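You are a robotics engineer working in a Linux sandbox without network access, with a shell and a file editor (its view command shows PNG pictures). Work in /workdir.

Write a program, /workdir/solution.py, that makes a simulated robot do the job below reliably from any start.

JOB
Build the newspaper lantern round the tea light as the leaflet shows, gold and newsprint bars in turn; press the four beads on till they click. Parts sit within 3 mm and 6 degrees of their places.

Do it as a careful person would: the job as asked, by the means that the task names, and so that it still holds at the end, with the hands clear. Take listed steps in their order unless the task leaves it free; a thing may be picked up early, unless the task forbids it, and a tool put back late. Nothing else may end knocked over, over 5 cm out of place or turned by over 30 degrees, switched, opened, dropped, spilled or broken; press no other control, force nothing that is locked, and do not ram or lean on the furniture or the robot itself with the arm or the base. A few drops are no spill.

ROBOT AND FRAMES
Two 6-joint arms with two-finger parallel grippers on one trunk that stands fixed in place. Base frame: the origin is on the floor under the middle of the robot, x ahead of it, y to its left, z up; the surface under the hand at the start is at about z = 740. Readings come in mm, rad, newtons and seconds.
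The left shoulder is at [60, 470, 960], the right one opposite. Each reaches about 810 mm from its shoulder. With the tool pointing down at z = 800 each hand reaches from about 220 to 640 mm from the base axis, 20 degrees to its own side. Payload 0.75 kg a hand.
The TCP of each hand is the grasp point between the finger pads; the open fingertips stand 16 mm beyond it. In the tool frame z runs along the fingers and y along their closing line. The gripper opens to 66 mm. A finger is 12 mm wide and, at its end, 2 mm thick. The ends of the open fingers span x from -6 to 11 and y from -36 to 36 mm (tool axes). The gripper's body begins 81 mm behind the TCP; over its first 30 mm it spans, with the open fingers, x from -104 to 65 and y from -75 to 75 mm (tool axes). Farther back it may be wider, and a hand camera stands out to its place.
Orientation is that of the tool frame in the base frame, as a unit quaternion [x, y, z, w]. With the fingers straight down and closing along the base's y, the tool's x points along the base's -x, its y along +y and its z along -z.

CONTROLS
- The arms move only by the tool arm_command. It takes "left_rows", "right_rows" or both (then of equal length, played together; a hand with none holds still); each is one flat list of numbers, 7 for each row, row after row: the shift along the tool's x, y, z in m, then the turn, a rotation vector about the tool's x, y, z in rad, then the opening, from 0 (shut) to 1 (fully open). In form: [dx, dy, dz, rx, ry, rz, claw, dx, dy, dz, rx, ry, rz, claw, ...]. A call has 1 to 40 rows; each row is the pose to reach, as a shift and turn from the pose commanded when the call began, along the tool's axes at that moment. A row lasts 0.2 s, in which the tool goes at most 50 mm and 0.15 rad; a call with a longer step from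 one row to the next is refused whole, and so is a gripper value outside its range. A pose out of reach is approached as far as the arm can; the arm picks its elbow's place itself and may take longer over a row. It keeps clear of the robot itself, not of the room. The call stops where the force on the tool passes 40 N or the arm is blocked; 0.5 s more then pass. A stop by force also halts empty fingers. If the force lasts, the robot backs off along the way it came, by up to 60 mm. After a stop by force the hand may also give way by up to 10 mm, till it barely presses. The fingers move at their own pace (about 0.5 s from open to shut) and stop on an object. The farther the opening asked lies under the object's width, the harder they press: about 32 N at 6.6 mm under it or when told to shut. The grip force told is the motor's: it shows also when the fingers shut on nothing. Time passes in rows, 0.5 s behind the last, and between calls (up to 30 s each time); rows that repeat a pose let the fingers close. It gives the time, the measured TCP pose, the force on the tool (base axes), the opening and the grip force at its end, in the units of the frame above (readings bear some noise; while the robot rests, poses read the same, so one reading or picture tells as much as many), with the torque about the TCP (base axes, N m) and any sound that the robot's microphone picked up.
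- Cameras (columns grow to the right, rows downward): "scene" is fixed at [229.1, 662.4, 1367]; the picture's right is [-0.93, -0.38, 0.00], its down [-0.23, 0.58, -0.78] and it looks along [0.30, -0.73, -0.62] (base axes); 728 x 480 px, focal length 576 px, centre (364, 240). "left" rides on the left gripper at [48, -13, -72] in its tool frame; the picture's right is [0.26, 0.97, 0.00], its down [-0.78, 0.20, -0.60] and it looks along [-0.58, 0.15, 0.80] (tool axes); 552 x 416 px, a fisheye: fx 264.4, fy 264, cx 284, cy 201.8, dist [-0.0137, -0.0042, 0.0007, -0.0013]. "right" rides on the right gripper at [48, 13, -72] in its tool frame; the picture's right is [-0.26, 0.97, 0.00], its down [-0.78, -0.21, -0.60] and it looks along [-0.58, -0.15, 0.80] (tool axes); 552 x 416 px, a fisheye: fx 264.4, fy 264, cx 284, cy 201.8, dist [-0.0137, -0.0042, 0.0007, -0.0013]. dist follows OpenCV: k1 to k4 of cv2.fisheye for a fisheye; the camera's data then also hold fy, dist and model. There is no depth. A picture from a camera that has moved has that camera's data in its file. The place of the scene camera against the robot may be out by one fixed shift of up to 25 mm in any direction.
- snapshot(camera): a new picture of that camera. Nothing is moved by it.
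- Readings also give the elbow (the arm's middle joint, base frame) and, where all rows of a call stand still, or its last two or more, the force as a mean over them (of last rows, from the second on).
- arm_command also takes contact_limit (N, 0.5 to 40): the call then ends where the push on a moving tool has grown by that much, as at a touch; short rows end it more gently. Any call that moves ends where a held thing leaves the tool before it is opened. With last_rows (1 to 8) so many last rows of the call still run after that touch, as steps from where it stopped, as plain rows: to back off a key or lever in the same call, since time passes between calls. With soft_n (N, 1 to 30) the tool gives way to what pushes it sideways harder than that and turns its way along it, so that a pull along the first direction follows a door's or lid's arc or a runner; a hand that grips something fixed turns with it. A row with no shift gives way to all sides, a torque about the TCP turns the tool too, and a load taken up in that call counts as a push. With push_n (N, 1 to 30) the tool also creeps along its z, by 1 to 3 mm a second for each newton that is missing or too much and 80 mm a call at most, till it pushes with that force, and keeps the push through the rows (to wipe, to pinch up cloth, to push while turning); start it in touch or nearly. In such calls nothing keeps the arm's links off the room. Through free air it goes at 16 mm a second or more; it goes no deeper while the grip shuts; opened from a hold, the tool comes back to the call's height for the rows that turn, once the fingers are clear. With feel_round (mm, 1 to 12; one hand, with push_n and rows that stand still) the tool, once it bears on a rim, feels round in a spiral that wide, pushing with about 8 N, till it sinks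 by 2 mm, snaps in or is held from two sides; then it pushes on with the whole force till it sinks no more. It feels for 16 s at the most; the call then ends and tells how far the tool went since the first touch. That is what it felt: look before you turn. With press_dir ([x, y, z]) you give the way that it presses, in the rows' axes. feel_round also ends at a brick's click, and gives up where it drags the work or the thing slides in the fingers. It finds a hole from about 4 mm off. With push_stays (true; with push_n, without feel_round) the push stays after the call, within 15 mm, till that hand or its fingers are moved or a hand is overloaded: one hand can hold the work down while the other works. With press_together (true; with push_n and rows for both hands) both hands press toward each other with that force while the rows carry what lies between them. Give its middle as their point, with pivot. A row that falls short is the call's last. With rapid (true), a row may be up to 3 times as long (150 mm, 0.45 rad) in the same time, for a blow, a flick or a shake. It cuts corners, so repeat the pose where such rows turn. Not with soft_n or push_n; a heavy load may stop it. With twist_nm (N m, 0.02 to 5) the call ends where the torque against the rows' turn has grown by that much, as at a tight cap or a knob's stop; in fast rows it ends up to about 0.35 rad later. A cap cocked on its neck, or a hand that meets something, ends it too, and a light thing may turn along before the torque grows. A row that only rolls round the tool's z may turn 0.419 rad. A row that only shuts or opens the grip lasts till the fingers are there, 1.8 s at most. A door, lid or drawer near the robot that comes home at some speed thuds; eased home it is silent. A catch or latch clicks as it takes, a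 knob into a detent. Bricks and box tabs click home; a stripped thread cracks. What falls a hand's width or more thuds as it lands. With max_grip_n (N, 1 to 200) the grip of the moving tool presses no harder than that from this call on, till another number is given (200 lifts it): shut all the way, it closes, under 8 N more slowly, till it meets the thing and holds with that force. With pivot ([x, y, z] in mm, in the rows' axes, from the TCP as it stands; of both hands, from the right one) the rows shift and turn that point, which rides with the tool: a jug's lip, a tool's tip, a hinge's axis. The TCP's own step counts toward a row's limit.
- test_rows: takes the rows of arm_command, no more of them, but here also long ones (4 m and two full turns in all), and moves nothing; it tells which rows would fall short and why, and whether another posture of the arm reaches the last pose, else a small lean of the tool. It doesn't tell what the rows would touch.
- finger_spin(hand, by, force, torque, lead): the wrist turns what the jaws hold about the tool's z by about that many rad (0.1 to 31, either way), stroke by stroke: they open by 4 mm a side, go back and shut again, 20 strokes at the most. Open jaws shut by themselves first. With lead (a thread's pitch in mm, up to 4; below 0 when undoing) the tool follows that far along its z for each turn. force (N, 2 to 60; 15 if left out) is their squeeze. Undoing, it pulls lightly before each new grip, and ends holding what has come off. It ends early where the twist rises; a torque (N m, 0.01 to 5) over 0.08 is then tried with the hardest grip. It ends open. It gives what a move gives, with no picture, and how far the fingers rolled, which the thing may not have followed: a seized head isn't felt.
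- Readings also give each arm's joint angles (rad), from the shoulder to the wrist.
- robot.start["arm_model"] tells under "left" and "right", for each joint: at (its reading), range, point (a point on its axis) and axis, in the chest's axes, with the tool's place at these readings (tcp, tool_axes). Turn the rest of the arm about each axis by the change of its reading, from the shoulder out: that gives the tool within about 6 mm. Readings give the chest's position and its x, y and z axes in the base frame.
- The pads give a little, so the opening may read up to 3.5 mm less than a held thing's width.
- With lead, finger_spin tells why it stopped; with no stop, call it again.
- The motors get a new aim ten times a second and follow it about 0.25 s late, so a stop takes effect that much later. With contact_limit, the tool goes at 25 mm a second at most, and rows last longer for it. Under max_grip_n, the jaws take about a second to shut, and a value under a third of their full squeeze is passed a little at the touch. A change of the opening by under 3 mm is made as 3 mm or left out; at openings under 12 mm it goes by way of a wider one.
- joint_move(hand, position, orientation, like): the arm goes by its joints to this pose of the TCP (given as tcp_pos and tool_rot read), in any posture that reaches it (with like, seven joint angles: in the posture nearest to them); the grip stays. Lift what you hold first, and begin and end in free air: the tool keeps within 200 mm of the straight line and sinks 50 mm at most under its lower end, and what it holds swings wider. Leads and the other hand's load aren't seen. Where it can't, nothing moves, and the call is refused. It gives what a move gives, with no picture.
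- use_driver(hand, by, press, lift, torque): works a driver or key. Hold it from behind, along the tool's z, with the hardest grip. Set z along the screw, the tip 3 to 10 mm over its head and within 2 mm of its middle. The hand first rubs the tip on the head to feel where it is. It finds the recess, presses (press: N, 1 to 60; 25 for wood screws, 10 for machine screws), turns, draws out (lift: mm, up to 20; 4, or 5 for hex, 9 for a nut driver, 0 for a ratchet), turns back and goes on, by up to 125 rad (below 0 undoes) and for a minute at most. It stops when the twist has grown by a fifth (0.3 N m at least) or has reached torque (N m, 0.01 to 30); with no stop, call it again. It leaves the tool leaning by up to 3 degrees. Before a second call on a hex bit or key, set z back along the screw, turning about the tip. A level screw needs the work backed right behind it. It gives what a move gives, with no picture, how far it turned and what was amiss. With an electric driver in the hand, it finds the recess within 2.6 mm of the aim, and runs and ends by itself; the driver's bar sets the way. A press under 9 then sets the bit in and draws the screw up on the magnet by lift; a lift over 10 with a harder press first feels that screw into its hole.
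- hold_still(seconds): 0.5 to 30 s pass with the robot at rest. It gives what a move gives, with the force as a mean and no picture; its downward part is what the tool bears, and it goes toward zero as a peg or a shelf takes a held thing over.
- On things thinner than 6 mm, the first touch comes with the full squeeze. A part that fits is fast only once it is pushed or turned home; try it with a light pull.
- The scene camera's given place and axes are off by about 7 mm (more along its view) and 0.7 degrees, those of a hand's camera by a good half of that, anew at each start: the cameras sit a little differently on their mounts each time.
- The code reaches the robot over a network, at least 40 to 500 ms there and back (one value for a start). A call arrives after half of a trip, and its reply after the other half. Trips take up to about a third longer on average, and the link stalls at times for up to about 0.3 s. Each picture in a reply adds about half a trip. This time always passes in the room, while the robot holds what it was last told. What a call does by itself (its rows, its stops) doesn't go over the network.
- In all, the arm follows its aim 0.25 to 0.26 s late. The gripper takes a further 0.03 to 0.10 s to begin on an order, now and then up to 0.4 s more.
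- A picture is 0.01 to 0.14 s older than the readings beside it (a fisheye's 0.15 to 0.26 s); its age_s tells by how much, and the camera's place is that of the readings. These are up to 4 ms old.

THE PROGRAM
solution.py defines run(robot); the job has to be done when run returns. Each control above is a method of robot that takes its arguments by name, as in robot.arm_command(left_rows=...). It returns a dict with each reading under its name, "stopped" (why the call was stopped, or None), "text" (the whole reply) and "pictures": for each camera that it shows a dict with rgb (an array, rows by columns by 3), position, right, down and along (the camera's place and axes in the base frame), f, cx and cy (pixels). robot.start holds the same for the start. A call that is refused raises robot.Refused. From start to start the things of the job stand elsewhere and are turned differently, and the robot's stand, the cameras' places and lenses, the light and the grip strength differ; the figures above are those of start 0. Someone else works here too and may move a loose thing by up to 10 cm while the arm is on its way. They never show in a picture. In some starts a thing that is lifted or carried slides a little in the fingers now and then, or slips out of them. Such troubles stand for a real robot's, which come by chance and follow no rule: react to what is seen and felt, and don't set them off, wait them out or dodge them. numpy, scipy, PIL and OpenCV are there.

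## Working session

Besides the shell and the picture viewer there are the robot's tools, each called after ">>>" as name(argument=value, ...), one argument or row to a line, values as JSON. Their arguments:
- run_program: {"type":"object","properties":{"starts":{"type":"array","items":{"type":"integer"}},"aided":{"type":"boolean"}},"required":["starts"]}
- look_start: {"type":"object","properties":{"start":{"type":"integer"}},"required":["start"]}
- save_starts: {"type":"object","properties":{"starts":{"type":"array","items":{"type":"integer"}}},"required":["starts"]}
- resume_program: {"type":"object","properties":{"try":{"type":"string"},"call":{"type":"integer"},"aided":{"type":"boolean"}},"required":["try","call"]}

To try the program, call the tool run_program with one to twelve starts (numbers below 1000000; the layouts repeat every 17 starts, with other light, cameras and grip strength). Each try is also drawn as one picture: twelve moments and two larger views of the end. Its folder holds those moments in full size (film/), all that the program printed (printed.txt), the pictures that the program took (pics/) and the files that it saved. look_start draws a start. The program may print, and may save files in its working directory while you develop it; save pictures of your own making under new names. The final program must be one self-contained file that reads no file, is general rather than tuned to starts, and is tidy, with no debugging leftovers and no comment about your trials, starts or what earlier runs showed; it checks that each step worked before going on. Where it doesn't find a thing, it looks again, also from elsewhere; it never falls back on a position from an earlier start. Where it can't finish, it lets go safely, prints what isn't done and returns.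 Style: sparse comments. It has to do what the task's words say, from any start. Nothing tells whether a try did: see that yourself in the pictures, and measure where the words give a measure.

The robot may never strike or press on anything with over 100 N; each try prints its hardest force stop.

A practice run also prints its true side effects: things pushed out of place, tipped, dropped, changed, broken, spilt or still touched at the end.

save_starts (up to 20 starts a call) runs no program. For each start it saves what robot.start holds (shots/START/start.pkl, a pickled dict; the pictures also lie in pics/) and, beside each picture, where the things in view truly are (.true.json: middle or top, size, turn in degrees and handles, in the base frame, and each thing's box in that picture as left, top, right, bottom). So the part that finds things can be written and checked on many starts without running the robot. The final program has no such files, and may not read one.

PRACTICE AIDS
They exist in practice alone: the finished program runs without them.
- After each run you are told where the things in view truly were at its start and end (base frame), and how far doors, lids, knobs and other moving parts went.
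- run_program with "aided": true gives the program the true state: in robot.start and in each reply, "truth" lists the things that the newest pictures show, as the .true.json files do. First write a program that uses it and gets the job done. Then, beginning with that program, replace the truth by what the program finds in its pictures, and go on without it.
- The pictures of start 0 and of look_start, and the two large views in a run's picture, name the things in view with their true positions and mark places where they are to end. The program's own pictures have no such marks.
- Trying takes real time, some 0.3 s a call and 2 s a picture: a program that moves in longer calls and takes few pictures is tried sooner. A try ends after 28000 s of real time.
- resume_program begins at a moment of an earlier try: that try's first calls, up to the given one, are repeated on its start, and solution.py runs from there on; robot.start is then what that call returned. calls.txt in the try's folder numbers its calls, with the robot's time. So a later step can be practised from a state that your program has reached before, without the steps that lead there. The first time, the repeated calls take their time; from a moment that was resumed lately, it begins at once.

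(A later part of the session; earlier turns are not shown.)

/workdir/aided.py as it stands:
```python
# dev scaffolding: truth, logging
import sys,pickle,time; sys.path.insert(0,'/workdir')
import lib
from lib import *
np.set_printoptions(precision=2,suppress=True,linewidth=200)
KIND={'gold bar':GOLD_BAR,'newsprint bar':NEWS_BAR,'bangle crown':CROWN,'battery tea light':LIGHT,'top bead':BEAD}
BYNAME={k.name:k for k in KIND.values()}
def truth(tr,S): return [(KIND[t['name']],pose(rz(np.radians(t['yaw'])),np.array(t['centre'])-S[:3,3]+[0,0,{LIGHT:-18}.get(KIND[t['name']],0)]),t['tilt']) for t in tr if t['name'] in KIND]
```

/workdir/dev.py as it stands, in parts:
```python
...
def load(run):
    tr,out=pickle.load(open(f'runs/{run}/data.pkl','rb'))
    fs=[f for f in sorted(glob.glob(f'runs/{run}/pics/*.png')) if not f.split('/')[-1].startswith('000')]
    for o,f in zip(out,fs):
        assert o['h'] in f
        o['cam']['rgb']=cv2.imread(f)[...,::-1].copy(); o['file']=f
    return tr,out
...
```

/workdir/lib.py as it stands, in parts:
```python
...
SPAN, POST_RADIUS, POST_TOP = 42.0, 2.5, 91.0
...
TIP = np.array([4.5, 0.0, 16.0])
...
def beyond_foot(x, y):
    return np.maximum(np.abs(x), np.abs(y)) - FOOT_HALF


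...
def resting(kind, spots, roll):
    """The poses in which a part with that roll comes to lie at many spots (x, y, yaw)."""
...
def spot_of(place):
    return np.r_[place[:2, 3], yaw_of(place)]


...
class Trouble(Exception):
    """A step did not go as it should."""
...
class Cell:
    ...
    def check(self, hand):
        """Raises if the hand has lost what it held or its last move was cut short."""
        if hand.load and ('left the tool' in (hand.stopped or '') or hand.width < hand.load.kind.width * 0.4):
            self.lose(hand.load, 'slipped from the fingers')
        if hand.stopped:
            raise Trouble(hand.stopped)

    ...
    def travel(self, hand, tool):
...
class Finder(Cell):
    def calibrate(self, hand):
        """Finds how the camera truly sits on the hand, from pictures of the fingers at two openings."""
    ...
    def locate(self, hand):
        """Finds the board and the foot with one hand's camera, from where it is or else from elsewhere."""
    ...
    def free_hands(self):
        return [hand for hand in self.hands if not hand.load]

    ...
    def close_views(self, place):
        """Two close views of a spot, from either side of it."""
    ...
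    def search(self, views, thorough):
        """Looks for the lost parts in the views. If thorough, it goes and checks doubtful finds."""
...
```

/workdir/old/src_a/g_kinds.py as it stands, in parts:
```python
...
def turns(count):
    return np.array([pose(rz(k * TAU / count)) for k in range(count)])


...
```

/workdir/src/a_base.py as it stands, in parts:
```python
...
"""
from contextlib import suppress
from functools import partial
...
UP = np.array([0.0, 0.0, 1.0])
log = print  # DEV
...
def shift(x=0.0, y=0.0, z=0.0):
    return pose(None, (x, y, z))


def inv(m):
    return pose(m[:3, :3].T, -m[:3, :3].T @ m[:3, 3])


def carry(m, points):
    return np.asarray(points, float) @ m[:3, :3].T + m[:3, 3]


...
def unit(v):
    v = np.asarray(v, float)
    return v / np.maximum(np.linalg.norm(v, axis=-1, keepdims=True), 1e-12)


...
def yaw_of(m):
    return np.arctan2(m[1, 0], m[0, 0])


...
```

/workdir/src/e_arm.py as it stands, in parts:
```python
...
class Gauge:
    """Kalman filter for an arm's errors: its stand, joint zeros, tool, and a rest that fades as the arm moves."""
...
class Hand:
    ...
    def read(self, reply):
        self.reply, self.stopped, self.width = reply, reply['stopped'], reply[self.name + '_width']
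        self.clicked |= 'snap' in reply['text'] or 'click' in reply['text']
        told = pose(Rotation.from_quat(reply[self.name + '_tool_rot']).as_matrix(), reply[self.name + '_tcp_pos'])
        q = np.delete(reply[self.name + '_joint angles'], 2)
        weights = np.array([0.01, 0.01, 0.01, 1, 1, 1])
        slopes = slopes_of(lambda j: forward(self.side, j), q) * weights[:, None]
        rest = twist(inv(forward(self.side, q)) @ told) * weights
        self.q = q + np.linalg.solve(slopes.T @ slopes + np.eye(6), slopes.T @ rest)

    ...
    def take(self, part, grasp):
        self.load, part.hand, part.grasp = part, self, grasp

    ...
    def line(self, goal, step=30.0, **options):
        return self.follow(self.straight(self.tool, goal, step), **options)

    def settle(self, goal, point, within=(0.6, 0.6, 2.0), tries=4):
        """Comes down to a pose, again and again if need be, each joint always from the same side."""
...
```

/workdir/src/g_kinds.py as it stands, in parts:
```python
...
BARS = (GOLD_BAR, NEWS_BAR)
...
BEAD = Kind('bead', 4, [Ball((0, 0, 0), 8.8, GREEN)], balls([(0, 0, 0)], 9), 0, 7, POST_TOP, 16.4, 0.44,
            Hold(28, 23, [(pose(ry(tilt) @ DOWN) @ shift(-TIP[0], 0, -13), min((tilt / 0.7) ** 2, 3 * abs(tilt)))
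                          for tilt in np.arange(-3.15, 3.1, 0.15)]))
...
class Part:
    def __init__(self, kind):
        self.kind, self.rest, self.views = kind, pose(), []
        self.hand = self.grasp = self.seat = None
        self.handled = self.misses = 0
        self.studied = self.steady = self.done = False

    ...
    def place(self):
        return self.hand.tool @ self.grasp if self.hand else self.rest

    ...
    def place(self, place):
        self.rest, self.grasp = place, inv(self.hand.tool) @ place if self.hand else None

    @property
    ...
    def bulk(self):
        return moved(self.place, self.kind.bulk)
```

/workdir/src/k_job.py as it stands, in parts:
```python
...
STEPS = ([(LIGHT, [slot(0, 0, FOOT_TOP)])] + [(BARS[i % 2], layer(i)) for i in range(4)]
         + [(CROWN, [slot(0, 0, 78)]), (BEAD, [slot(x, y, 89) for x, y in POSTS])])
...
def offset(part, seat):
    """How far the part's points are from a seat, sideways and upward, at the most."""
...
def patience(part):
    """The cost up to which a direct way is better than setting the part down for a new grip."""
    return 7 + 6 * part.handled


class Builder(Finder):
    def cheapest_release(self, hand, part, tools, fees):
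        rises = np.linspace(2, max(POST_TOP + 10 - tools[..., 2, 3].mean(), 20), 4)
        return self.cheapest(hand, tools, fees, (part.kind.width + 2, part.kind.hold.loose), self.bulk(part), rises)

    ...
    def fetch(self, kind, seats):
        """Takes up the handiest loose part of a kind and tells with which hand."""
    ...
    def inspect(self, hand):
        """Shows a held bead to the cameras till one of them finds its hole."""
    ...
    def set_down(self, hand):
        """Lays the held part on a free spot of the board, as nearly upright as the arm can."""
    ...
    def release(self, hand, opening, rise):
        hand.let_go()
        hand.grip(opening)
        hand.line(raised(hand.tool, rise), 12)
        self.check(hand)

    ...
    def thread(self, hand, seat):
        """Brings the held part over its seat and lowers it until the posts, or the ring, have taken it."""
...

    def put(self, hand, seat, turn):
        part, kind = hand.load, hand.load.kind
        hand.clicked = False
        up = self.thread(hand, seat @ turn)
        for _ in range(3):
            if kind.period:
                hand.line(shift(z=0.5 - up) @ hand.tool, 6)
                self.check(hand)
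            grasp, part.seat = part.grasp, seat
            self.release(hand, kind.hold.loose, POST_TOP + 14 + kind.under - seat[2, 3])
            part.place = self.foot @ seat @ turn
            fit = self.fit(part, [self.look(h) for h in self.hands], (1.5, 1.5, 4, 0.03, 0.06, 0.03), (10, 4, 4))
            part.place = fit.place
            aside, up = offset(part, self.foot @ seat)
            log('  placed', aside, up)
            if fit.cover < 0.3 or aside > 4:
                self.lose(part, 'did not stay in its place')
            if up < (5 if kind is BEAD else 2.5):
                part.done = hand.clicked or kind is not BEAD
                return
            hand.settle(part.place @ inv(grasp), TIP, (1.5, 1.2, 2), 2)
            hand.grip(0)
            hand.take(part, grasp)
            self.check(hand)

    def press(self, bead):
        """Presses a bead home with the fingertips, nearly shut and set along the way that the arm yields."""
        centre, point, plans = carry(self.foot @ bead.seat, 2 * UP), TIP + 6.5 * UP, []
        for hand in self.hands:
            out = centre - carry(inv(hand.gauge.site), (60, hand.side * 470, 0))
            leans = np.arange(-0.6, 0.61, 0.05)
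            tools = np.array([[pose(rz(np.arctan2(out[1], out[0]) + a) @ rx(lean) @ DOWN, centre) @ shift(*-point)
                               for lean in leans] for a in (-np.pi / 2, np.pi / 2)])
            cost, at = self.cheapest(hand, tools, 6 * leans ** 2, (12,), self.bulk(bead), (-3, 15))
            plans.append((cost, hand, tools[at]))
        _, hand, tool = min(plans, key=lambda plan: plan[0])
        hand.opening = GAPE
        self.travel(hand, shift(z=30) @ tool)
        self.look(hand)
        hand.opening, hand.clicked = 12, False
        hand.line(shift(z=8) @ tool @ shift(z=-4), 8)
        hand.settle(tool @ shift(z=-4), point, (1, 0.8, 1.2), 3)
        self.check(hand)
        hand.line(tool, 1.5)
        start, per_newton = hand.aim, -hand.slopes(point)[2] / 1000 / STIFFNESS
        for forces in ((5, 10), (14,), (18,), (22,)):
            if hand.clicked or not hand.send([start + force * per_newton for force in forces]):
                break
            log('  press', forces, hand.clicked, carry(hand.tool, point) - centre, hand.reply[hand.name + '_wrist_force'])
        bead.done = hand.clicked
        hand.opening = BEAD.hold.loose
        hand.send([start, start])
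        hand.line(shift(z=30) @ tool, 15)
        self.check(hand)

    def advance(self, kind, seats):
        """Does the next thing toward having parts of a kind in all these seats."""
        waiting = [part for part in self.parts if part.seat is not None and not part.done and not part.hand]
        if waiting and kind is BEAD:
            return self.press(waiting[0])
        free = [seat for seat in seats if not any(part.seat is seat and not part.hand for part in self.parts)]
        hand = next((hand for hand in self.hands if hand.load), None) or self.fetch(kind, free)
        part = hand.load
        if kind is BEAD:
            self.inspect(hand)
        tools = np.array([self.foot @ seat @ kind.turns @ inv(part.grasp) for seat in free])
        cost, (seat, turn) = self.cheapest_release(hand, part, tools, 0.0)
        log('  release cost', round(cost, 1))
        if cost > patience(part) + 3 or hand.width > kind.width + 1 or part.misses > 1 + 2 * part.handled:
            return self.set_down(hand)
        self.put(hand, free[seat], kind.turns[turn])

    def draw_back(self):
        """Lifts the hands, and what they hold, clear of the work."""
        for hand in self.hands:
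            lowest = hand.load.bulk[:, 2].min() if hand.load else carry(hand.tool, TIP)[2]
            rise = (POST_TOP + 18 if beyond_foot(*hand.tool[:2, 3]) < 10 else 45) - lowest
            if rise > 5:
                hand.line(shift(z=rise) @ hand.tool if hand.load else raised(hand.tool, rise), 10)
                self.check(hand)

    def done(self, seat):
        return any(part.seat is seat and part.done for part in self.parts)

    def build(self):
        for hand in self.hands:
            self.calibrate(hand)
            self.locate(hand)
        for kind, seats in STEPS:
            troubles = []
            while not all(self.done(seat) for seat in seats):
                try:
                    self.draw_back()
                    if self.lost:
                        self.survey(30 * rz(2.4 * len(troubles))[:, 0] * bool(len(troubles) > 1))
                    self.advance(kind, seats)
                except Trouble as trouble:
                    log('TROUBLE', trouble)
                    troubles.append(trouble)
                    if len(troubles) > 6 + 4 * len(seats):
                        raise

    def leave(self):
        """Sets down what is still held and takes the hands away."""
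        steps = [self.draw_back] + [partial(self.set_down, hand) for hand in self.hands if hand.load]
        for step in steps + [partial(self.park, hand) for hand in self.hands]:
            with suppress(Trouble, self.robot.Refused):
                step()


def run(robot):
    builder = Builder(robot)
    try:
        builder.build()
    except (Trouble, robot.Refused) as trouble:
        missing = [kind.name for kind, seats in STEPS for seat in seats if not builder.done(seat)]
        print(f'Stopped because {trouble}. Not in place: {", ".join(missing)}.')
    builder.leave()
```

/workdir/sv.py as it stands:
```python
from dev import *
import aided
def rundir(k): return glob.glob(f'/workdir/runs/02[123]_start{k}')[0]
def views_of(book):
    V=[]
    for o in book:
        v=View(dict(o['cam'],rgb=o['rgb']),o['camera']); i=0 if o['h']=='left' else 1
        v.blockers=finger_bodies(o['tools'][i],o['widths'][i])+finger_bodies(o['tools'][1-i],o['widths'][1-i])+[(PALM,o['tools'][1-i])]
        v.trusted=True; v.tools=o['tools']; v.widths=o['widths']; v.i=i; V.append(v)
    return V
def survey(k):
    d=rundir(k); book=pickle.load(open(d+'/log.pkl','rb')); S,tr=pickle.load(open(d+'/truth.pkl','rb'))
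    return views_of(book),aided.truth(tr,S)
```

```bash
cd /workdir && python - <<'E'
def sub(f,a,b,n=1):
    s=open(f).read(); assert a in s,(f,a); open(f,'w').write(s.replace(a,b,n))
def cut(f,a,b,new):
    s=open(f).read(); i=s.index(a); j=s.index(b,i); open(f,'w').write(s[:i]+new+s[j:])
f='/workdir/src/k_job.py'
cut(f,'    def put(self, hand, seat, turn):','    def press(self, bead):','''    def put(self, hand, seat, up):
        """Lowers a part that is so far up its posts and lets it go."""
        part = hand.load
        if part.kind.period:
            hand.line(shift(z=0.5 - up) @ hand.tool, 6)
            self.check(hand)
        part.seat, part.giver, part.clicked = seat, hand, hand.clicked
        self.release(hand, part.kind.hold.loose, POST_TOP + 14 + part.kind.under - seat[2, 3])

    def secure(self, part):
        """Looks whether a part that was let go sits in its seat, and pushes it home if need be."""
        hand, seat = part.giver, self.foot @ part.seat
        for closer in (False, True):
            views = self.close_views(seat) if closer else [self.look(h) for h in self.hands]
            fit = self.fit(part, views, (1.5, 1.5, 4, 0.03, 0.06, 0.03), (10, 4, 4))
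            if fit.cover > 0.35 and fit.count > 8:
                part.place = fit.place
                break
        aside, up = offset(part, seat)
        log('  placed', aside, up)
        if fit.cover < 0.25 or aside > 4:
            self.lose(part, 'did not stay in its place')
        if up > (5 if part.kind is BEAD else 2.5):
            tool = part.place @ inv(part.grasp)
            self.travel(hand, shift(z=POST_TOP + 25 - seat[2, 3]) @ tool)
            hand.settle(tool, TIP, (1.5, 1.2, 2), 2)
            self.check(hand)
            hand.grip(0)
            hand.take(part, part.grasp)
            self.put(hand, part.seat, up)
        else:
            if part.kind is BEAD and not part.clicked:
                self.press(part)
            part.done = part.clicked or part.kind is not BEAD
        if not part.done:
            part.misses += 1
            raise Trouble(f'a {part.kind.name} is not home')

''')
sub(f,"bead.done = hand.clicked","bead.clicked = hand.clicked")
sub(f,"        if part.kind.period:\n            hand.line(shift(z=0.5 - up)","        if up > 3:\n            hand.line(shift(z=0.5 - up)")
cut(f,'    def advance(self, kind, seats):','    def done(self, seat):','''    def advance(self, kind, seats):
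        """Does the next thing toward having parts of a kind in all these seats."""
        hand = next((hand for hand in self.hands if hand.load), None)
        seated = [part for part in self.parts if part.seat is not None and not part.hand]
        free = [seat for seat in seats if not any(part.seat is seat for part in seated)]
        waiting = [part for part in seated if not part.done and (part.misses < 3 or not free)]
        if waiting and not hand:
            return self.secure(min(waiting, key=lambda part: part.misses))
        hand = hand or self.fetch(kind, free)
        part, part.seat = hand.load, None
        if kind is BEAD:
            self.inspect(hand)
        tools = np.array([self.foot @ seat @ kind.turns @ inv(part.grasp) for seat in free])
        cost, (seat, turn) = self.cheapest_release(hand, part, tools, 0.0)
        log('  release cost', round(cost, 1))
        askew = kind in BARS and hand.width > kind.width + 1
        if askew or cost > patience(part) + 3 or part.misses > 1 + 2 * part.handled:
            return self.set_down(hand)
        hand.clicked = False
        self.put(hand, free[seat], self.thread(hand, free[seat] @ kind.turns[turn]))

    def draw_back(self):
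        """Lifts the hands, and what they hold, clear of the work."""
        for hand in self.hands:
            lowest = hand.load.bulk[:, 2].min() if hand.load else carry(hand.tool, TIP)[2]
            rise = (POST_TOP + 15 if beyond_foot(*hand.tool[:2, 3]) < 10 else 35) - lowest
            if rise > 8:
                hand.line(shift(z=rise + 5) @ hand.tool, 10)
                self.check(hand)

''')
cut(f,'    def build(self):','        for kind, seats in STEPS:','''    def build(self):
''')
sub(f,"if self.lost:\n","if self.lost and len(self.free_hands()) == 2:\n")
sub(f,'''    try:
        builder.build()''','''    try:
        for hand in builder.hands:
            builder.calibrate(hand)
            builder.locate(hand)
        builder.build()''')
f='/workdir/src/g_kinds.py'
sub(f,"self.hand = self.grasp = self.seat = None","self.hand = self.grasp = self.seat = self.giver = None")
sub(f,"self.studied = self.steady = self.done = False","self.studied = self.steady = self.clicked = self.done = False")
sub(f,"        self.rest, self.grasp = place, inv(self.hand.tool) @ place if self.hand else None\n","        self.rest = place\n        if self.hand:\n            self.grasp = inv(self.hand.tool) @ place\n")
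sub('/workdir/src/e_arm.py',"""        self.clicked |= 'snap' in reply['text'] or 'click' in reply['text']
""","""        self.clicked |= bool(re.search('heard.*(snap|click)', reply['text']))
""")
sub('/workdir/src/a_base.py','from contextlib','import re\nfrom contextlib')
E
python build.py && cat >> aided.py <<'E'
LOG=[None]; CUR=[None]
def flog(*a):
    if LOG[0]: print(*[round(float(x),2) if isinstance(x,(float,np.floating)) else (np.array(x) if isinstance(x,tuple) else x) for x in a],file=LOG[0],flush=True)
lib.log=flog
class Spy:
    def __init__(s,robot):
        s.r=robot; s.Refused=robot.Refused; s.start=robot.start; s.truth=robot.start.get('truth',[]); s.n=0; s.t=robot.start.get('time_s',0); s.events=[]
        if s.t!=0 or 'left_width' not in s.start: s.start=pickle.load(open('/workdir/shots/0/start.pkl','rb'))
    def __getattr__(s,name):
        def f(**k):
            r=getattr(s.r,name)(**k); s.truth=r.get('truth',s.truth); s.n+=1; s.t=r.get('time_s',s.t)
            t=[l for l in r['text'].split('\n') if 'hear' in l]
            if t or r.get('stopped'): flog('  !!',s.n,name,r.get('stopped'),t); s.events.append((s.n,(r.get('stopped') or '')[:60],t))
            return r
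        return f
SEATS=[s for k,ss in STEPS for s in ss]
class Pk(pickle.Pickler):
    def persistent_id(s,o):
        if isinstance(o,Kind): return ('k',o.name)
        if isinstance(o,Spy): return ('r',0)
        if isinstance(o,View): return ('v',0)
        if isinstance(o,np.ndarray):
            for i,x in enumerate(SEATS):
                if x is o: return ('s',i)
class Up(pickle.Unpickler):
    def persistent_load(s,p): return {'k':lambda:BYNAME[p[1]],'r':lambda:s.robot,'v':lambda:None,'s':lambda:SEATS[p[1]]}[p[0]]()
class Dev(Builder):
    """The real program; the truth, if there, is only logged."""
    def __init__(s,robot):
        LOG[0]=open('log.txt','w'); super().__init__(Spy(robot)); s.book=[]; s.t0=time.time(); s.S=None; s.notes=[]
        F=[t['centre'] for t in s.robot.truth if t['name']=='lantern foot']
        if F: s.S=shift(F[0][0],F[0][1],752)
    def say(s,part,P=None):
        P=part.place if P is None else P
        T=[t for t in truth(s.robot.truth,s.S) if t[0] is part.kind] if s.S is not None else []
        if not T: return ''
        k,p,t=min(T,key=lambda a:np.linalg.norm(a[1][:3,3]-P[:3,3])); return f"TRUE {p[:3,3]} yaw {np.degrees(yaw_of(p)):.0f} tilt {t}"
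    def fit(s,part,*a,**k):
        f=super().fit(part,*a,**k); flog('     ',f.place[:3,3],s.say(part,f.place),'call',s.robot.n); return f
    def lies(s,part,*a):
        super().lies(part,*a); flog('  lies',part.kind.name,part.place[:3,3],'yaw %.0f tilt %.0f'%(np.degrees(yaw_of(part.place)),np.degrees(np.arccos(part.place[2,2].clip(-1,1)))),s.say(part))
    def lose(s,part,how):
        s.notes.append(f'{part.kind.name} {how} @{s.robot.n}'); flog('  lose',s.say(part)); super().lose(part,how)
    def look(s,h,*a):
        v=super().look(h,*a)
        s.book.append(dict(n=s.robot.n if not a else 0,h=h.name,cam=dict(f=v.focal[0],fy=v.focal[1],cx=v.centre[0],cy=v.centre[1],dist=v.dist),camera=v.camera,tools=[x.tool for x in s.hands],widths=[x.width for x in s.hands],truth=s.robot.truth,S=s.S,foot=s.foot,parts=[(p.kind.name,p.place,p.hand and p.hand.name) for p in s.parts]))
        return v
    def advance(s,kind,seats):
        flog('----- call',s.robot.n,'sim %.0f real %.0f'%(s.robot.t,time.time()-s.t0)); s.dump(f'st{s.robot.n}.pkl'); s.save()
        super().advance(kind,seats)
    def dump(s,name):
        for h in s.hands: h.reply={k:v for k,v in h.reply.items() if k!='pictures'}
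        with open(name,'wb') as f: Pk(f).dump(({k:v for k,v in s.__dict__.items() if k not in('book','t0')},s.robot.n))
    def restore(s,name):
        u=Up(open(name,'rb')); u.robot=s.robot; d,s.robot.n=u.load(); s.__dict__.update(d)
        for p in s.parts+s.lost: p.views=[]
    def save(s): pickle.dump(s.book,open('log.pkl','wb'))
    def prepare(s):
        for h in s.hands: s.calibrate(h); s.locate(h)
    def go(s,f):
        import traceback
        try: f(); print('END ok',end=' ')
        except (Trouble,s.robot.Refused) as t: print('GAVE UP',t,end=' ')
        except Exception: print(traceback.format_exc()[-900:]); flog(traceback.format_exc())
        try: s.leave()
        finally: s.save()
        print('sim %.0f real %.0f'%(s.robot.t,time.time()-s.t0),s.notes)
E
cat > dry.py <<'E'
# kinematic dry run of the planner on detected layouts
from sv import *
import sys,time,lib
from aided import flog,LOG
class R:
    class Refused(Exception): pass
class H(Hand):
    def jump(s,q): s.q=s.aim=q; s.synced=True
    def follow(s,path,**k): s.q=s.aim=path[-1]; s.stopped=None; s.width=s.load.kind.width if s.load else s.opening; return True
    def send(s,aims,**k): s.clicked=True; return True
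    def grip(s,o): s.opening=o; s.width=o or s.expect
class Dry(Builder):
    def look(s,h,*a): 
        class V: camera=h.tool@h.mount
        return V
    def confirm(s,p,h): return True
    def study(s,p): p.studied=True; s.close_views(p.place)
    def hole_of(s,b,v):
        hole=-b.place[:3,2]
        return hole if unit(v.camera[:3,3]-b.place[:3,3])@hole>0.4 else None
    def measure(s,h): pass
    def pick(s,part,hand,hold,grip):
        hand.expect=part.kind.width+(7*np.sqrt(1-grip[1,1]**2) if part.kind in BARS and abs(grip[1,1])<0.9 else 0)
        hand.follow.__func__.w=hand.expect
        super().pick(part,hand,hold,grip); hand.width=hand.expect
    def secure(s,p):
        if p.kind is BEAD: s.press(p)
        p.done=True
    def survey(s,j):
        p=s.lost.pop(); s.parts.append(p); P=p.place
        if p.kind is not BEAD: p.place=resting(p.kind,spot_of(P)[None],0)[0]
        elif P[2,2]>0.8: p.place=shift(*P[:2,3],7)
def quiet(*a):
    if a[0] in('=====','  release cost','  set down','TROUBLE') or (a[0]=='  vantage' and a[2]>4): flog(*a[:6])
for k in map(int,sys.argv[1:]):
    V,T=survey(k); r=R(); r.start=pickle.load(open(f'shots/{k}/start.pkl','rb')); S,_=pickle.load(open(rundir(k)+'/truth.pkl','rb'))
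    b=Builder(r); LOG[0]=None; b.close_views=lambda p:V; t=time.time(); b.search(V,True); LOG[0]=sys.stdout
    print('#### layout',k,len(b.parts),[(round(np.degrees(np.arccos(p.place[2,2]))),min((x for x in T if x[0] is BEAD),key=lambda x:np.linalg.norm(x[1][:3,3]-p.place[:3,3]))[2]) for p in b.parts if p.kind is BEAD],'%.0fs'%(time.time()-t))
    b.__class__=Dry; del b.close_views; b.lost=[]
    for h in b.hands: h.__class__=H; h.gauge=Gauge(h.side,S)
    lib.log=quiet; t=time.time()
    try: b.build()
    except Trouble as e: print('GAVE UP',e)
    print('%.0fs'%(time.time()-t)); lib.log=flog
E
export OMP_NUM_THREADS=1 OPENBLAS_NUM_THREADS=1; (timeout 500 python dry.py 6 > v/d6.txt 2>&1 &); timeout 500 python dry.py 2; sleep 5; cat v/d6.txt
```

```text
#### layout 2 14 [(0, 0), (0, 0), (0, 0), (159, 155)] 11s
===== tea light 1.1 right True [  9.7 -99.5   0.    0.    0.    0. ]
  release cost 0.4
===== gold bar 0.7 right True [ -54.4  -212.      7.     -0.      0.      2.81]
  release cost 0.3
===== gold bar 3.7 right True [ -95.2  -104.8     7.      0.      0.     -0.01]
  release cost 0.9
===== newsprint bar 0.7 right True [ -94.   -156.      7.     -0.      0.      0.03]
  release cost 0.4
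  vantage left 5.39 [ 0.37  0.63  1.48  0.4   1.39 -2.4 ]
===== newsprint bar 0.9 left True [-134.    244.3     7.     -0.      0.      2.13]
  release cost 0.5
===== gold bar 0.8 right True [-114.    -11.1     7.     -0.      0.      1.47]
  release cost 0.2
  vantage left 5.61 [-0.06  0.8   1.37  0.88  1.31  2.3 ]
===== gold bar 7.3 left False [ 29.6  296.     3.02  -0.29  -0.24   2.45]
  release cost inf
  set down 3.5 [-70.   225.    12.02   0.02  -0.24   2.97]
TROUBLE a gold bar was set down
===== gold bar 5.1 left True [-70.   225.     7.    -0.     0.     2.99]
  release cost 1.8
  vantage right 5.44 [ 0.08  0.39  1.93  0.68  0.91 -1.94]
===== newsprint bar 0.8 right True [ -74.   -279.5     7.     -0.      0.      2.91]
  release cost 0.2
===== newsprint bar 1.0 left True [-94.8  156.     7.     0.     0.    -0.01]
  release cost 0.5
  vantage left 8.12 [0.24 1.   0.94 0.84 1.31 1.87]
===== crown 2.2 left True [ 62.   140.8    4.     0.     0.     1.35]
  release cost 0.9
===== bead 0.7 right True [  78.  -212.8    7.     0.     0.     0. ]
  release cost 0.3
===== bead 1.9 right True [  89.7 -124.     7.     0.     0.     0. ]
  release cost 1.1
===== bead 1.9 right True [ 111.2 -202.     7.     0.     0.     0. ]
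  release cost 1.1
  vantage right 5.98 [ 0.54  0.86  1.09 -0.55  1.26  1.78]
===== bead 14.4 right True [ 104.   -300.     -5.     -2.77    0.19   -0.  ]
  release cost inf
  set down 9.6 [ -95.   -100.      9.      1.61   -0.96    1.79]
TROUBLE a bead was set down
===== bead 3.9 right True [ -95.   -100.      9.      1.61   -0.96    1.79]
  release cost 1.8
18s
#### layout 6 13 [(0, 0), (0, 0), (0, 0), (0, 0)] 13s
===== tea light 0.2 right True [  27.7 -116.8    0.     0.     0.     0. ]
  release cost 0.1
  vantage right 5.76 [ 0.49  0.85  1.34  0.77  1.46 -0.46]
===== gold bar 0.1 right True [-128.    -24.8     7.     -0.      0.      0.45]
  release cost 0.0
===== gold bar 1.6 right True [-144.8  -198.      7.     -0.      0.      1.57]
  release cost 0.2
===== newsprint bar 1.3 left True [-94.4  156.     7.     0.     0.    -0.03]
  release cost 0.5
  vantage right 5.67 [ 0.67  0.41  1.9  -0.62  1.01  2.1 ]
===== newsprint bar 1.5 right True [  -1.7  -288.      3.61    0.27   -0.11    0.31]
  release cost 0.0
===== gold bar 1.0 left True [-100.    192.      7.     -0.      0.      0.04]
  release cost 0.5
TROUBLE no gold bar is to be had
TROUBLE no gold bar is to be had
TROUBLE no gold bar is to be had
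TROUBLE no gold bar is to be had
TROUBLE no gold bar is to be had
TROUBLE no gold bar is to be had
TROUBLE no gold bar is to be had
TROUBLE no gold bar is to be had
TROUBLE no gold bar is to be had
TROUBLE no gold bar is to be had
TROUBLE no gold bar is to be had
TROUBLE no gold bar is to be had
TROUBLE no gold bar is to be had
TROUBLE no gold bar is to be had
TROUBLE no gold bar is to be had
GAVE UP no gold bar is to be had
8s
```

```bash
cd /workdir && sed -i 's/b=Builder(r); LOG/GOLD_BAR.clear=0.45; b=Builder(r); LOG/' dry.py && export OMP_NUM_THREADS=1 OPENBLAS_NUM_THREADS=1; (timeout 550 python dry.py 0 1 3 4 5 6 7 8 > v/d1.txt 2>&1 &); timeout 550 python dry.py 9 10 11 12 13 14 15 16 > v/d2.txt 2>&1; sleep 15; cat v/d1.txt v/d2.txt | awk '/^=====/{c=($3=="bar"||$3=="light")?$4:$3; if(c>3.5)print; next} /release cost/{if($3>3||$3=="inf")print; next} /vantage/{if($3>7)print; next} {print}' | uniq | cut -c1-130
```

```text
#### layout 0 14 [(0, 0), (0, 0), (0, 0), (0, 0)] 11s
===== gold bar 3.7 right True [ -95.2 -104.8    7.     0.     0.     0. ]
===== gold bar 6.3 left True [-34.8  147.2    7.    -0.     0.     2.77]
  vantage left 7.01 [0.14 0.96 0.89 0.58 1.56 2.24]
===== bead 4.0 right True [  56.  -277.2    7.     0.     0.     0. ]
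19s
#### layout 1 14 [(0, 0), (0, 0), (0, 109), (0, 0)] 11s
===== bead 6.0 right True [126.6  -25.4    2.33   0.     0.     0.  ]
24s
#### layout 3 14 [(0, 0), (0, 0), (0, 0), (0, 0)] 11s
===== newsprint bar 7.0 left False [-95.2 256.    7.    0.    0.    0. ]
  release cost inf
  set down 0.3 [-70. 225.   7.  -0.   0.  -0.]
TROUBLE a newsprint bar was set down
===== newsprint bar 13.0 left False [-70. 225.   7.   0.   0.  -0.]
  release cost inf
  set down 0.1 [-70. 225.   7.  -0.  -0.  -0.]
TROUBLE a newsprint bar was set down
===== newsprint bar 19.0 left False [-70. 225.   7.   0.   0.  -0.]
  release cost inf
  set down 0.1 [-70. 225.   7.  -0.   0.  -0.]
TROUBLE a newsprint bar was set down
===== newsprint bar 25.0 left False [-70. 225.   7.   0.   0.  -0.]
  release cost inf
  set down 0.1 [-70. 225.   7.  -0.  -0.  -0.]
TROUBLE a newsprint bar was set down
===== newsprint bar 31.0 left False [-70. 225.   7.   0.   0.  -0.]
  release cost inf
  set down 0.1 [-70. 225.   7.  -0.  -0.  -0.]
TROUBLE a newsprint bar was set down
===== newsprint bar 37.0 left False [-70. 225.   7.  -0.   0.   0.]
  release cost inf
  set down 0.1 [-70. 225.   7.  -0.  -0.  -0.]
TROUBLE a newsprint bar was set down
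===== newsprint bar 43.0 left False [-70. 225.   7.   0.   0.  -0.]
  release cost inf
  set down 0.1 [-70. 225.   7.  -0.  -0.  -0.]
TROUBLE a newsprint bar was set down
===== newsprint bar 49.0 left False [-70. 225.   7.  -0.   0.   0.]
  release cost inf
  set down 0.1 [-70. 225.   7.  -0.  -0.  -0.]
TROUBLE a newsprint bar was set down
===== newsprint bar 55.0 left False [-70. 225.   7.   0.   0.  -0.]
  release cost inf
  set down 0.1 [-70. 225.   7.  -0.  -0.  -0.]
TROUBLE a newsprint bar was set down
===== newsprint bar 61.0 left False [-70. 225.   7.  -0.   0.   0.]
  release cost inf
  set down 0.1 [-70. 225.   7.  -0.  -0.  -0.]
TROUBLE a newsprint bar was set down
===== newsprint bar 67.0 left False [-70. 225.   7.   0.   0.  -0.]
  release cost inf
  set down 0.1 [-70. 225.   7.  -0.  -0.  -0.]
TROUBLE a newsprint bar was set down
===== newsprint bar 73.0 left False [-70. 225.   7.  -0.   0.   0.]
  release cost inf
  set down 0.1 [-70. 225.   7.  -0.  -0.  -0.]
TROUBLE a newsprint bar was set down
===== newsprint bar 79.0 left False [-70. 225.   7.   0.   0.  -0.]
  release cost inf
  set down 0.1 [-70. 225.   7.  -0.  -0.  -0.]
TROUBLE a newsprint bar was set down
===== newsprint bar 85.0 left False [-70. 225.   7.  -0.   0.   0.]
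  release cost inf
  set down 0.1 [-70. 225.   7.  -0.  -0.  -0.]
TROUBLE a newsprint bar was set down
===== newsprint bar 91.0 left False [-70. 225.   7.   0.   0.  -0.]
  release cost inf
  set down 0.1 [-70. 225.   7.  -0.  -0.  -0.]
TROUBLE a newsprint bar was set down
GAVE UP a newsprint bar was set down
24s
#### layout 4 14 [(0, 0), (0, 0), (0, 0), (0, 0)] 12s
===== gold bar 3.7 right True [-118.8  -156.8     7.      0.      0.     -0.03]
TROUBLE no gold bar is to be had
GAVE UP no gold bar is to be had
11s
#### layout 5 14 [(0, 0), (0, 0), (0, 0), (0, 0)] 11s
===== newsprint bar 7.7 left False [-124.    287.8     5.19   -0.13    0.17    1.33]
  release cost inf
  set down 0.3 [-70.   200.     7.    -0.    -0.    -0.52]
TROUBLE a newsprint bar was set down
===== newsprint bar 13.0 left False [-70.   200.     7.     0.     0.    -0.52]
  release cost inf
  set down 0.0 [-70.   200.     7.    -0.    -0.    -0.52]
TROUBLE a newsprint bar was set down
===== newsprint bar 19.0 left False [-70.   200.     7.     0.     0.    -0.52]
  release cost inf
  set down 0.0 [-70.   200.     7.    -0.     0.    -0.52]
TROUBLE a newsprint bar was set down
===== newsprint bar 25.0 left False [-70.   200.     7.     0.     0.    -0.52]
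  release cost inf
  set down 0.0 [-70.   200.     7.    -0.    -0.    -0.52]
TROUBLE a newsprint bar was set down
===== newsprint bar 31.0 left False [-70.   200.     7.     0.     0.    -0.52]
  release cost inf
  set down 0.0 [-70.   200.     7.    -0.    -0.    -0.52]
TROUBLE a newsprint bar was set down
===== newsprint bar 37.0 left False [-70.   200.     7.     0.     0.    -0.52]
  release cost inf
  set down 0.0 [-70.   200.     7.    -0.     0.    -0.52]
TROUBLE a newsprint bar was set down
===== newsprint bar 43.0 left False [-70.   200.     7.     0.     0.    -0.52]
  release cost inf
  set down 0.0 [-70.   200.     7.    -0.    -0.    -0.52]
TROUBLE a newsprint bar was set down
===== newsprint bar 49.0 left False [-70.   200.     7.     0.     0.    -0.52]
  release cost inf
  set down 0.0 [-70.   200.     7.    -0.    -0.    -0.52]
TROUBLE a newsprint bar was set down
===== newsprint bar 55.0 left False [-70.   200.     7.     0.     0.    -0.52]
  release cost inf
  set down 0.0 [-70.   200.     7.    -0.     0.    -0.52]
TROUBLE a newsprint bar was set down
===== newsprint bar 61.0 left False [-70.   200.     7.     0.     0.    -0.52]
  release cost inf
  set down 0.0 [-70.   200.     7.    -0.    -0.    -0.52]
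TROUBLE a newsprint bar was set down
===== newsprint bar 67.0 left False [-70.   200.     7.     0.     0.    -0.52]
  release cost inf
  set down 0.0 [-70.   200.     7.    -0.    -0.    -0.52]
TROUBLE a newsprint bar was set down
===== newsprint bar 73.0 left False [-70.   200.     7.     0.     0.    -0.52]
  release cost inf
  set down 0.0 [-70.   200.     7.    -0.     0.    -0.52]
TROUBLE a newsprint bar was set down
===== newsprint bar 79.0 left False [-70.   200.     7.     0.     0.    -0.52]
  release cost inf
  set down 0.0 [-70.   200.     7.    -0.    -0.    -0.52]
TROUBLE a newsprint bar was set down
===== newsprint bar 85.0 left False [-70.   200.     7.     0.     0.    -0.52]
  release cost inf
  set down 0.0 [-70.   200.     7.    -0.    -0.    -0.52]
TROUBLE a newsprint bar was set down
===== newsprint bar 91.0 left False [-70.   200.     7.     0.     0.    -0.52]
  release cost inf
  set down 0.0 [-70.   200.     7.    -0.     0.    -0.52]
TROUBLE a newsprint bar was set down
GAVE UP a newsprint bar was set down
21s
#### layout 6 14 [(0, 0), (0, 0), (0, 0), (0, 0)] 12s
  vantage left 7.46 [0.37 1.02 0.79 0.65 1.16 2.86]
===== gold bar 9.6 left False [142.7  158.    -2.     1.21   1.21   1.21]
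  release cost inf
  set down 5.0 [-70.   175.    11.93   2.22  -1.5   -0.32]
TROUBLE a gold bar was set down
===== gold bar 4.4 left True [-70.   175.     7.     0.     0.    -1.18]
  vantage left 7.28 [ 0.64  0.8   1.05 -0.22  1.45  2.25]
===== newsprint bar 9.5 right False [96.    2.3   7.   -0.    0.    1.83]
19s
#### layout 7 14 [(0, 0), (0, 0), (0, 0), (0, 79)] 11s
  vantage right 7.95 [ 0.71  0.88  0.93 -0.27  1.25  1.31]
===== gold bar 3.8 left True [-56.   229.5    7.    -0.     0.     1.85]
===== newsprint bar 7.7 left False [-144.    288.7     4.7    -0.12    0.17    1.21]
  release cost inf
  set down 0.4 [-95.   175.     7.    -0.    -0.    -1.57]
TROUBLE a newsprint bar was set down
  vantage left 7.96 [0.33 1.01 0.79 0.62 1.5  2.42]
24s
#### layout 8 14 [(0, 0), (0, 0), (0, 0), (154, 155)] 11s
TROUBLE no newsprint bar is to be had
GAVE UP no newsprint bar is to be had
14s
#### layout 9 14 [(0, 0), (0, 0), (0, 0), (0, 0)] 11s
===== newsprint bar 7.6 right False [-106.3  -301.5    -2.      1.57    0.04    0.04]
  set down 3.5 [ -95.   -175.     12.02    0.15    0.07    1.2 ]
TROUBLE a newsprint bar was set down
21s
#### layout 10 14 [(0, 0), (0, 0), (0, 0), (0, 0)] 11s
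===== newsprint bar 5.2 left True [-80.   288.8    2.28  -0.22   0.02   2.95]
25s
#### layout 11 14 [(0, 0), (0, 0), (0, 0), (0, 131)] 11s
  vantage right 7.76 [ 0.37  0.81  1.06 -0.26  1.39  2.  ]
  vantage left 7.32 [ 0.39  0.92  0.97  0.68  1.18 -2.64]
24s
#### layout 12 14 [(0, 0), (0, 0), (0, 0), (0, 0)] 12s
===== newsprint bar 4.2 right True [ 90.3  -10.8    7.    -0.     0.     1.42]
===== newsprint bar 8.7 left False [ 58.3  294.    -2.     0.02   2.21   2.21]
  set down 4.2 [-70.   175.    11.01   0.33   0.23   1.43]
TROUBLE a newsprint bar was set down
20s
#### layout 13 14 [(0, 0), (0, 0), (0, 0), (0, 0)] 12s
===== gold bar 4.6 left True [-96. 106.   7.   0.   0.   0.]
===== newsprint bar 7.4 right False [  68.3  -304.3    -2.      1.57   -0.01   -0.01]
  set down 3.6 [ -45.   -150.     13.93    0.14    0.08    1.05]
TROUBLE a newsprint bar was set down
  vantage left 7.9 [ 0.55  0.79  1.09 -0.28  1.28  1.68]
===== bead 3.9 right True [  53.6 -107.2    7.     0.     0.     0. ]
17s
#### layout 14 14 [(0, 0), (0, 0), (0, 0), (0, 0)] 11s
===== newsprint bar 7.7 left False [-84.   289.5    4.7   -0.17   0.15   1.65]
  release cost inf
  set down 0.3 [-45.   225.     7.    -0.    -0.    -3.14]
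TROUBLE a newsprint bar was set down
===== newsprint bar 13.0 left False [-45.   225.     7.     0.     0.    -3.14]
  release cost inf
  set down 0.0 [-45.   225.     7.     0.    -0.    -3.14]
TROUBLE a newsprint bar was set down
===== newsprint bar 19.0 left False [-45.   225.     7.     0.     0.    -3.14]
  release cost inf
  set down 0.0 [-45.   225.     7.     0.    -0.    -3.14]
TROUBLE a newsprint bar was set down
===== newsprint bar 25.0 left False [-45.   225.     7.     0.     0.    -3.14]
  release cost inf
  set down 0.0 [-45.   225.     7.     0.    -0.    -3.14]
TROUBLE a newsprint bar was set down
===== newsprint bar 31.0 left False [-45.   225.     7.     0.     0.    -3.14]
  release cost inf
  set down 0.0 [-45.   225.     7.     0.    -0.    -3.14]
TROUBLE a newsprint bar was set down
===== newsprint bar 37.0 left False [-45.   225.     7.     0.     0.    -3.14]
  release cost inf
  set down 0.0 [-45.   225.     7.     0.    -0.    -3.14]
TROUBLE a newsprint bar was set down
===== newsprint bar 43.0 left False [-45.   225.     7.     0.     0.    -3.14]
  release cost inf
  set down 0.0 [-45.   225.     7.     0.    -0.    -3.14]
TROUBLE a newsprint bar was set down
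===== newsprint bar 49.0 left False [-45.   225.     7.     0.     0.    -3.14]
  release cost inf
  set down 0.0 [-45.   225.     7.     0.    -0.    -3.14]
TROUBLE a newsprint bar was set down
===== newsprint bar 55.0 left False [-45.   225.     7.     0.     0.    -3.14]
  release cost inf
  set down 0.0 [-45.   225.     7.     0.    -0.    -3.14]
TROUBLE a newsprint bar was set down
===== newsprint bar 61.0 left False [-45.   225.     7.     0.     0.    -3.14]
  release cost inf
  set down 0.0 [-45.   225.     7.     0.    -0.    -3.14]
TROUBLE a newsprint bar was set down
===== newsprint bar 67.0 left False [-45.   225.     7.     0.     0.    -3.14]
  release cost inf
  set down 0.0 [-45.   225.     7.     0.    -0.    -3.14]
TROUBLE a newsprint bar was set down
===== newsprint bar 73.0 left False [-45.   225.     7.     0.     0.    -3.14]
  release cost inf
  set down 0.0 [-45.   225.     7.     0.    -0.    -3.14]
TROUBLE a newsprint bar was set down
===== newsprint bar 79.0 left False [-45.   225.     7.     0.     0.    -3.14]
  release cost inf
  set down 0.0 [-45.   225.     7.     0.    -0.    -3.14]
TROUBLE a newsprint bar was set down
===== newsprint bar 85.0 left False [-45.   225.     7.     0.     0.    -3.14]
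  release cost inf
  set down 0.0 [-45.   225.     7.     0.    -0.    -3.14]
TROUBLE a newsprint bar was set down
===== newsprint bar 91.0 left False [-45.   225.     7.     0.     0.    -3.14]
  release cost inf
  set down 0.0 [-45.   225.     7.     0.    -0.    -3.14]
TROUBLE a newsprint bar was set down
GAVE UP a newsprint bar was set down
22s
#### layout 15 14 [(0, 0), (0, 0), (0, 0), (0, 0)] 11s
===== gold bar 3.9 right True [ -89.7  -134.8     7.     -0.      0.      0.11]
===== gold bar 4.6 left True [-95.2 105.2   7.    0.    0.    0. ]
  vantage left 8.05 [ 0.62  0.88  0.96 -0.03  0.89  1.36]
===== bead 3.6 left True [117.5  88.8   7.    0.    0.    0. ]
17s
#### layout 16 14 [(0, 0), (0, 0), (0, 0), (0, 0)] 10s
===== gold bar 9.3 left False [ 49.2  290.8    1.65  -0.01   0.12   0.08]
  release cost inf
  set down 0.5 [-45.   200.     7.     0.    -0.     0.52]
TROUBLE a gold bar was set down
===== gold bar 4.5 left True [-45.   200.     7.    -0.     0.     0.52]
===== newsprint bar 5.8 left True [-101.1   288.8     3.02    0.24    0.17    0.13]
  vantage left 7.48 [0.22 1.   0.96 0.92 1.25 2.63]
===== bead 4.9 right True [117.5 -60.8   7.    0.    0.    0. ]
17s
```

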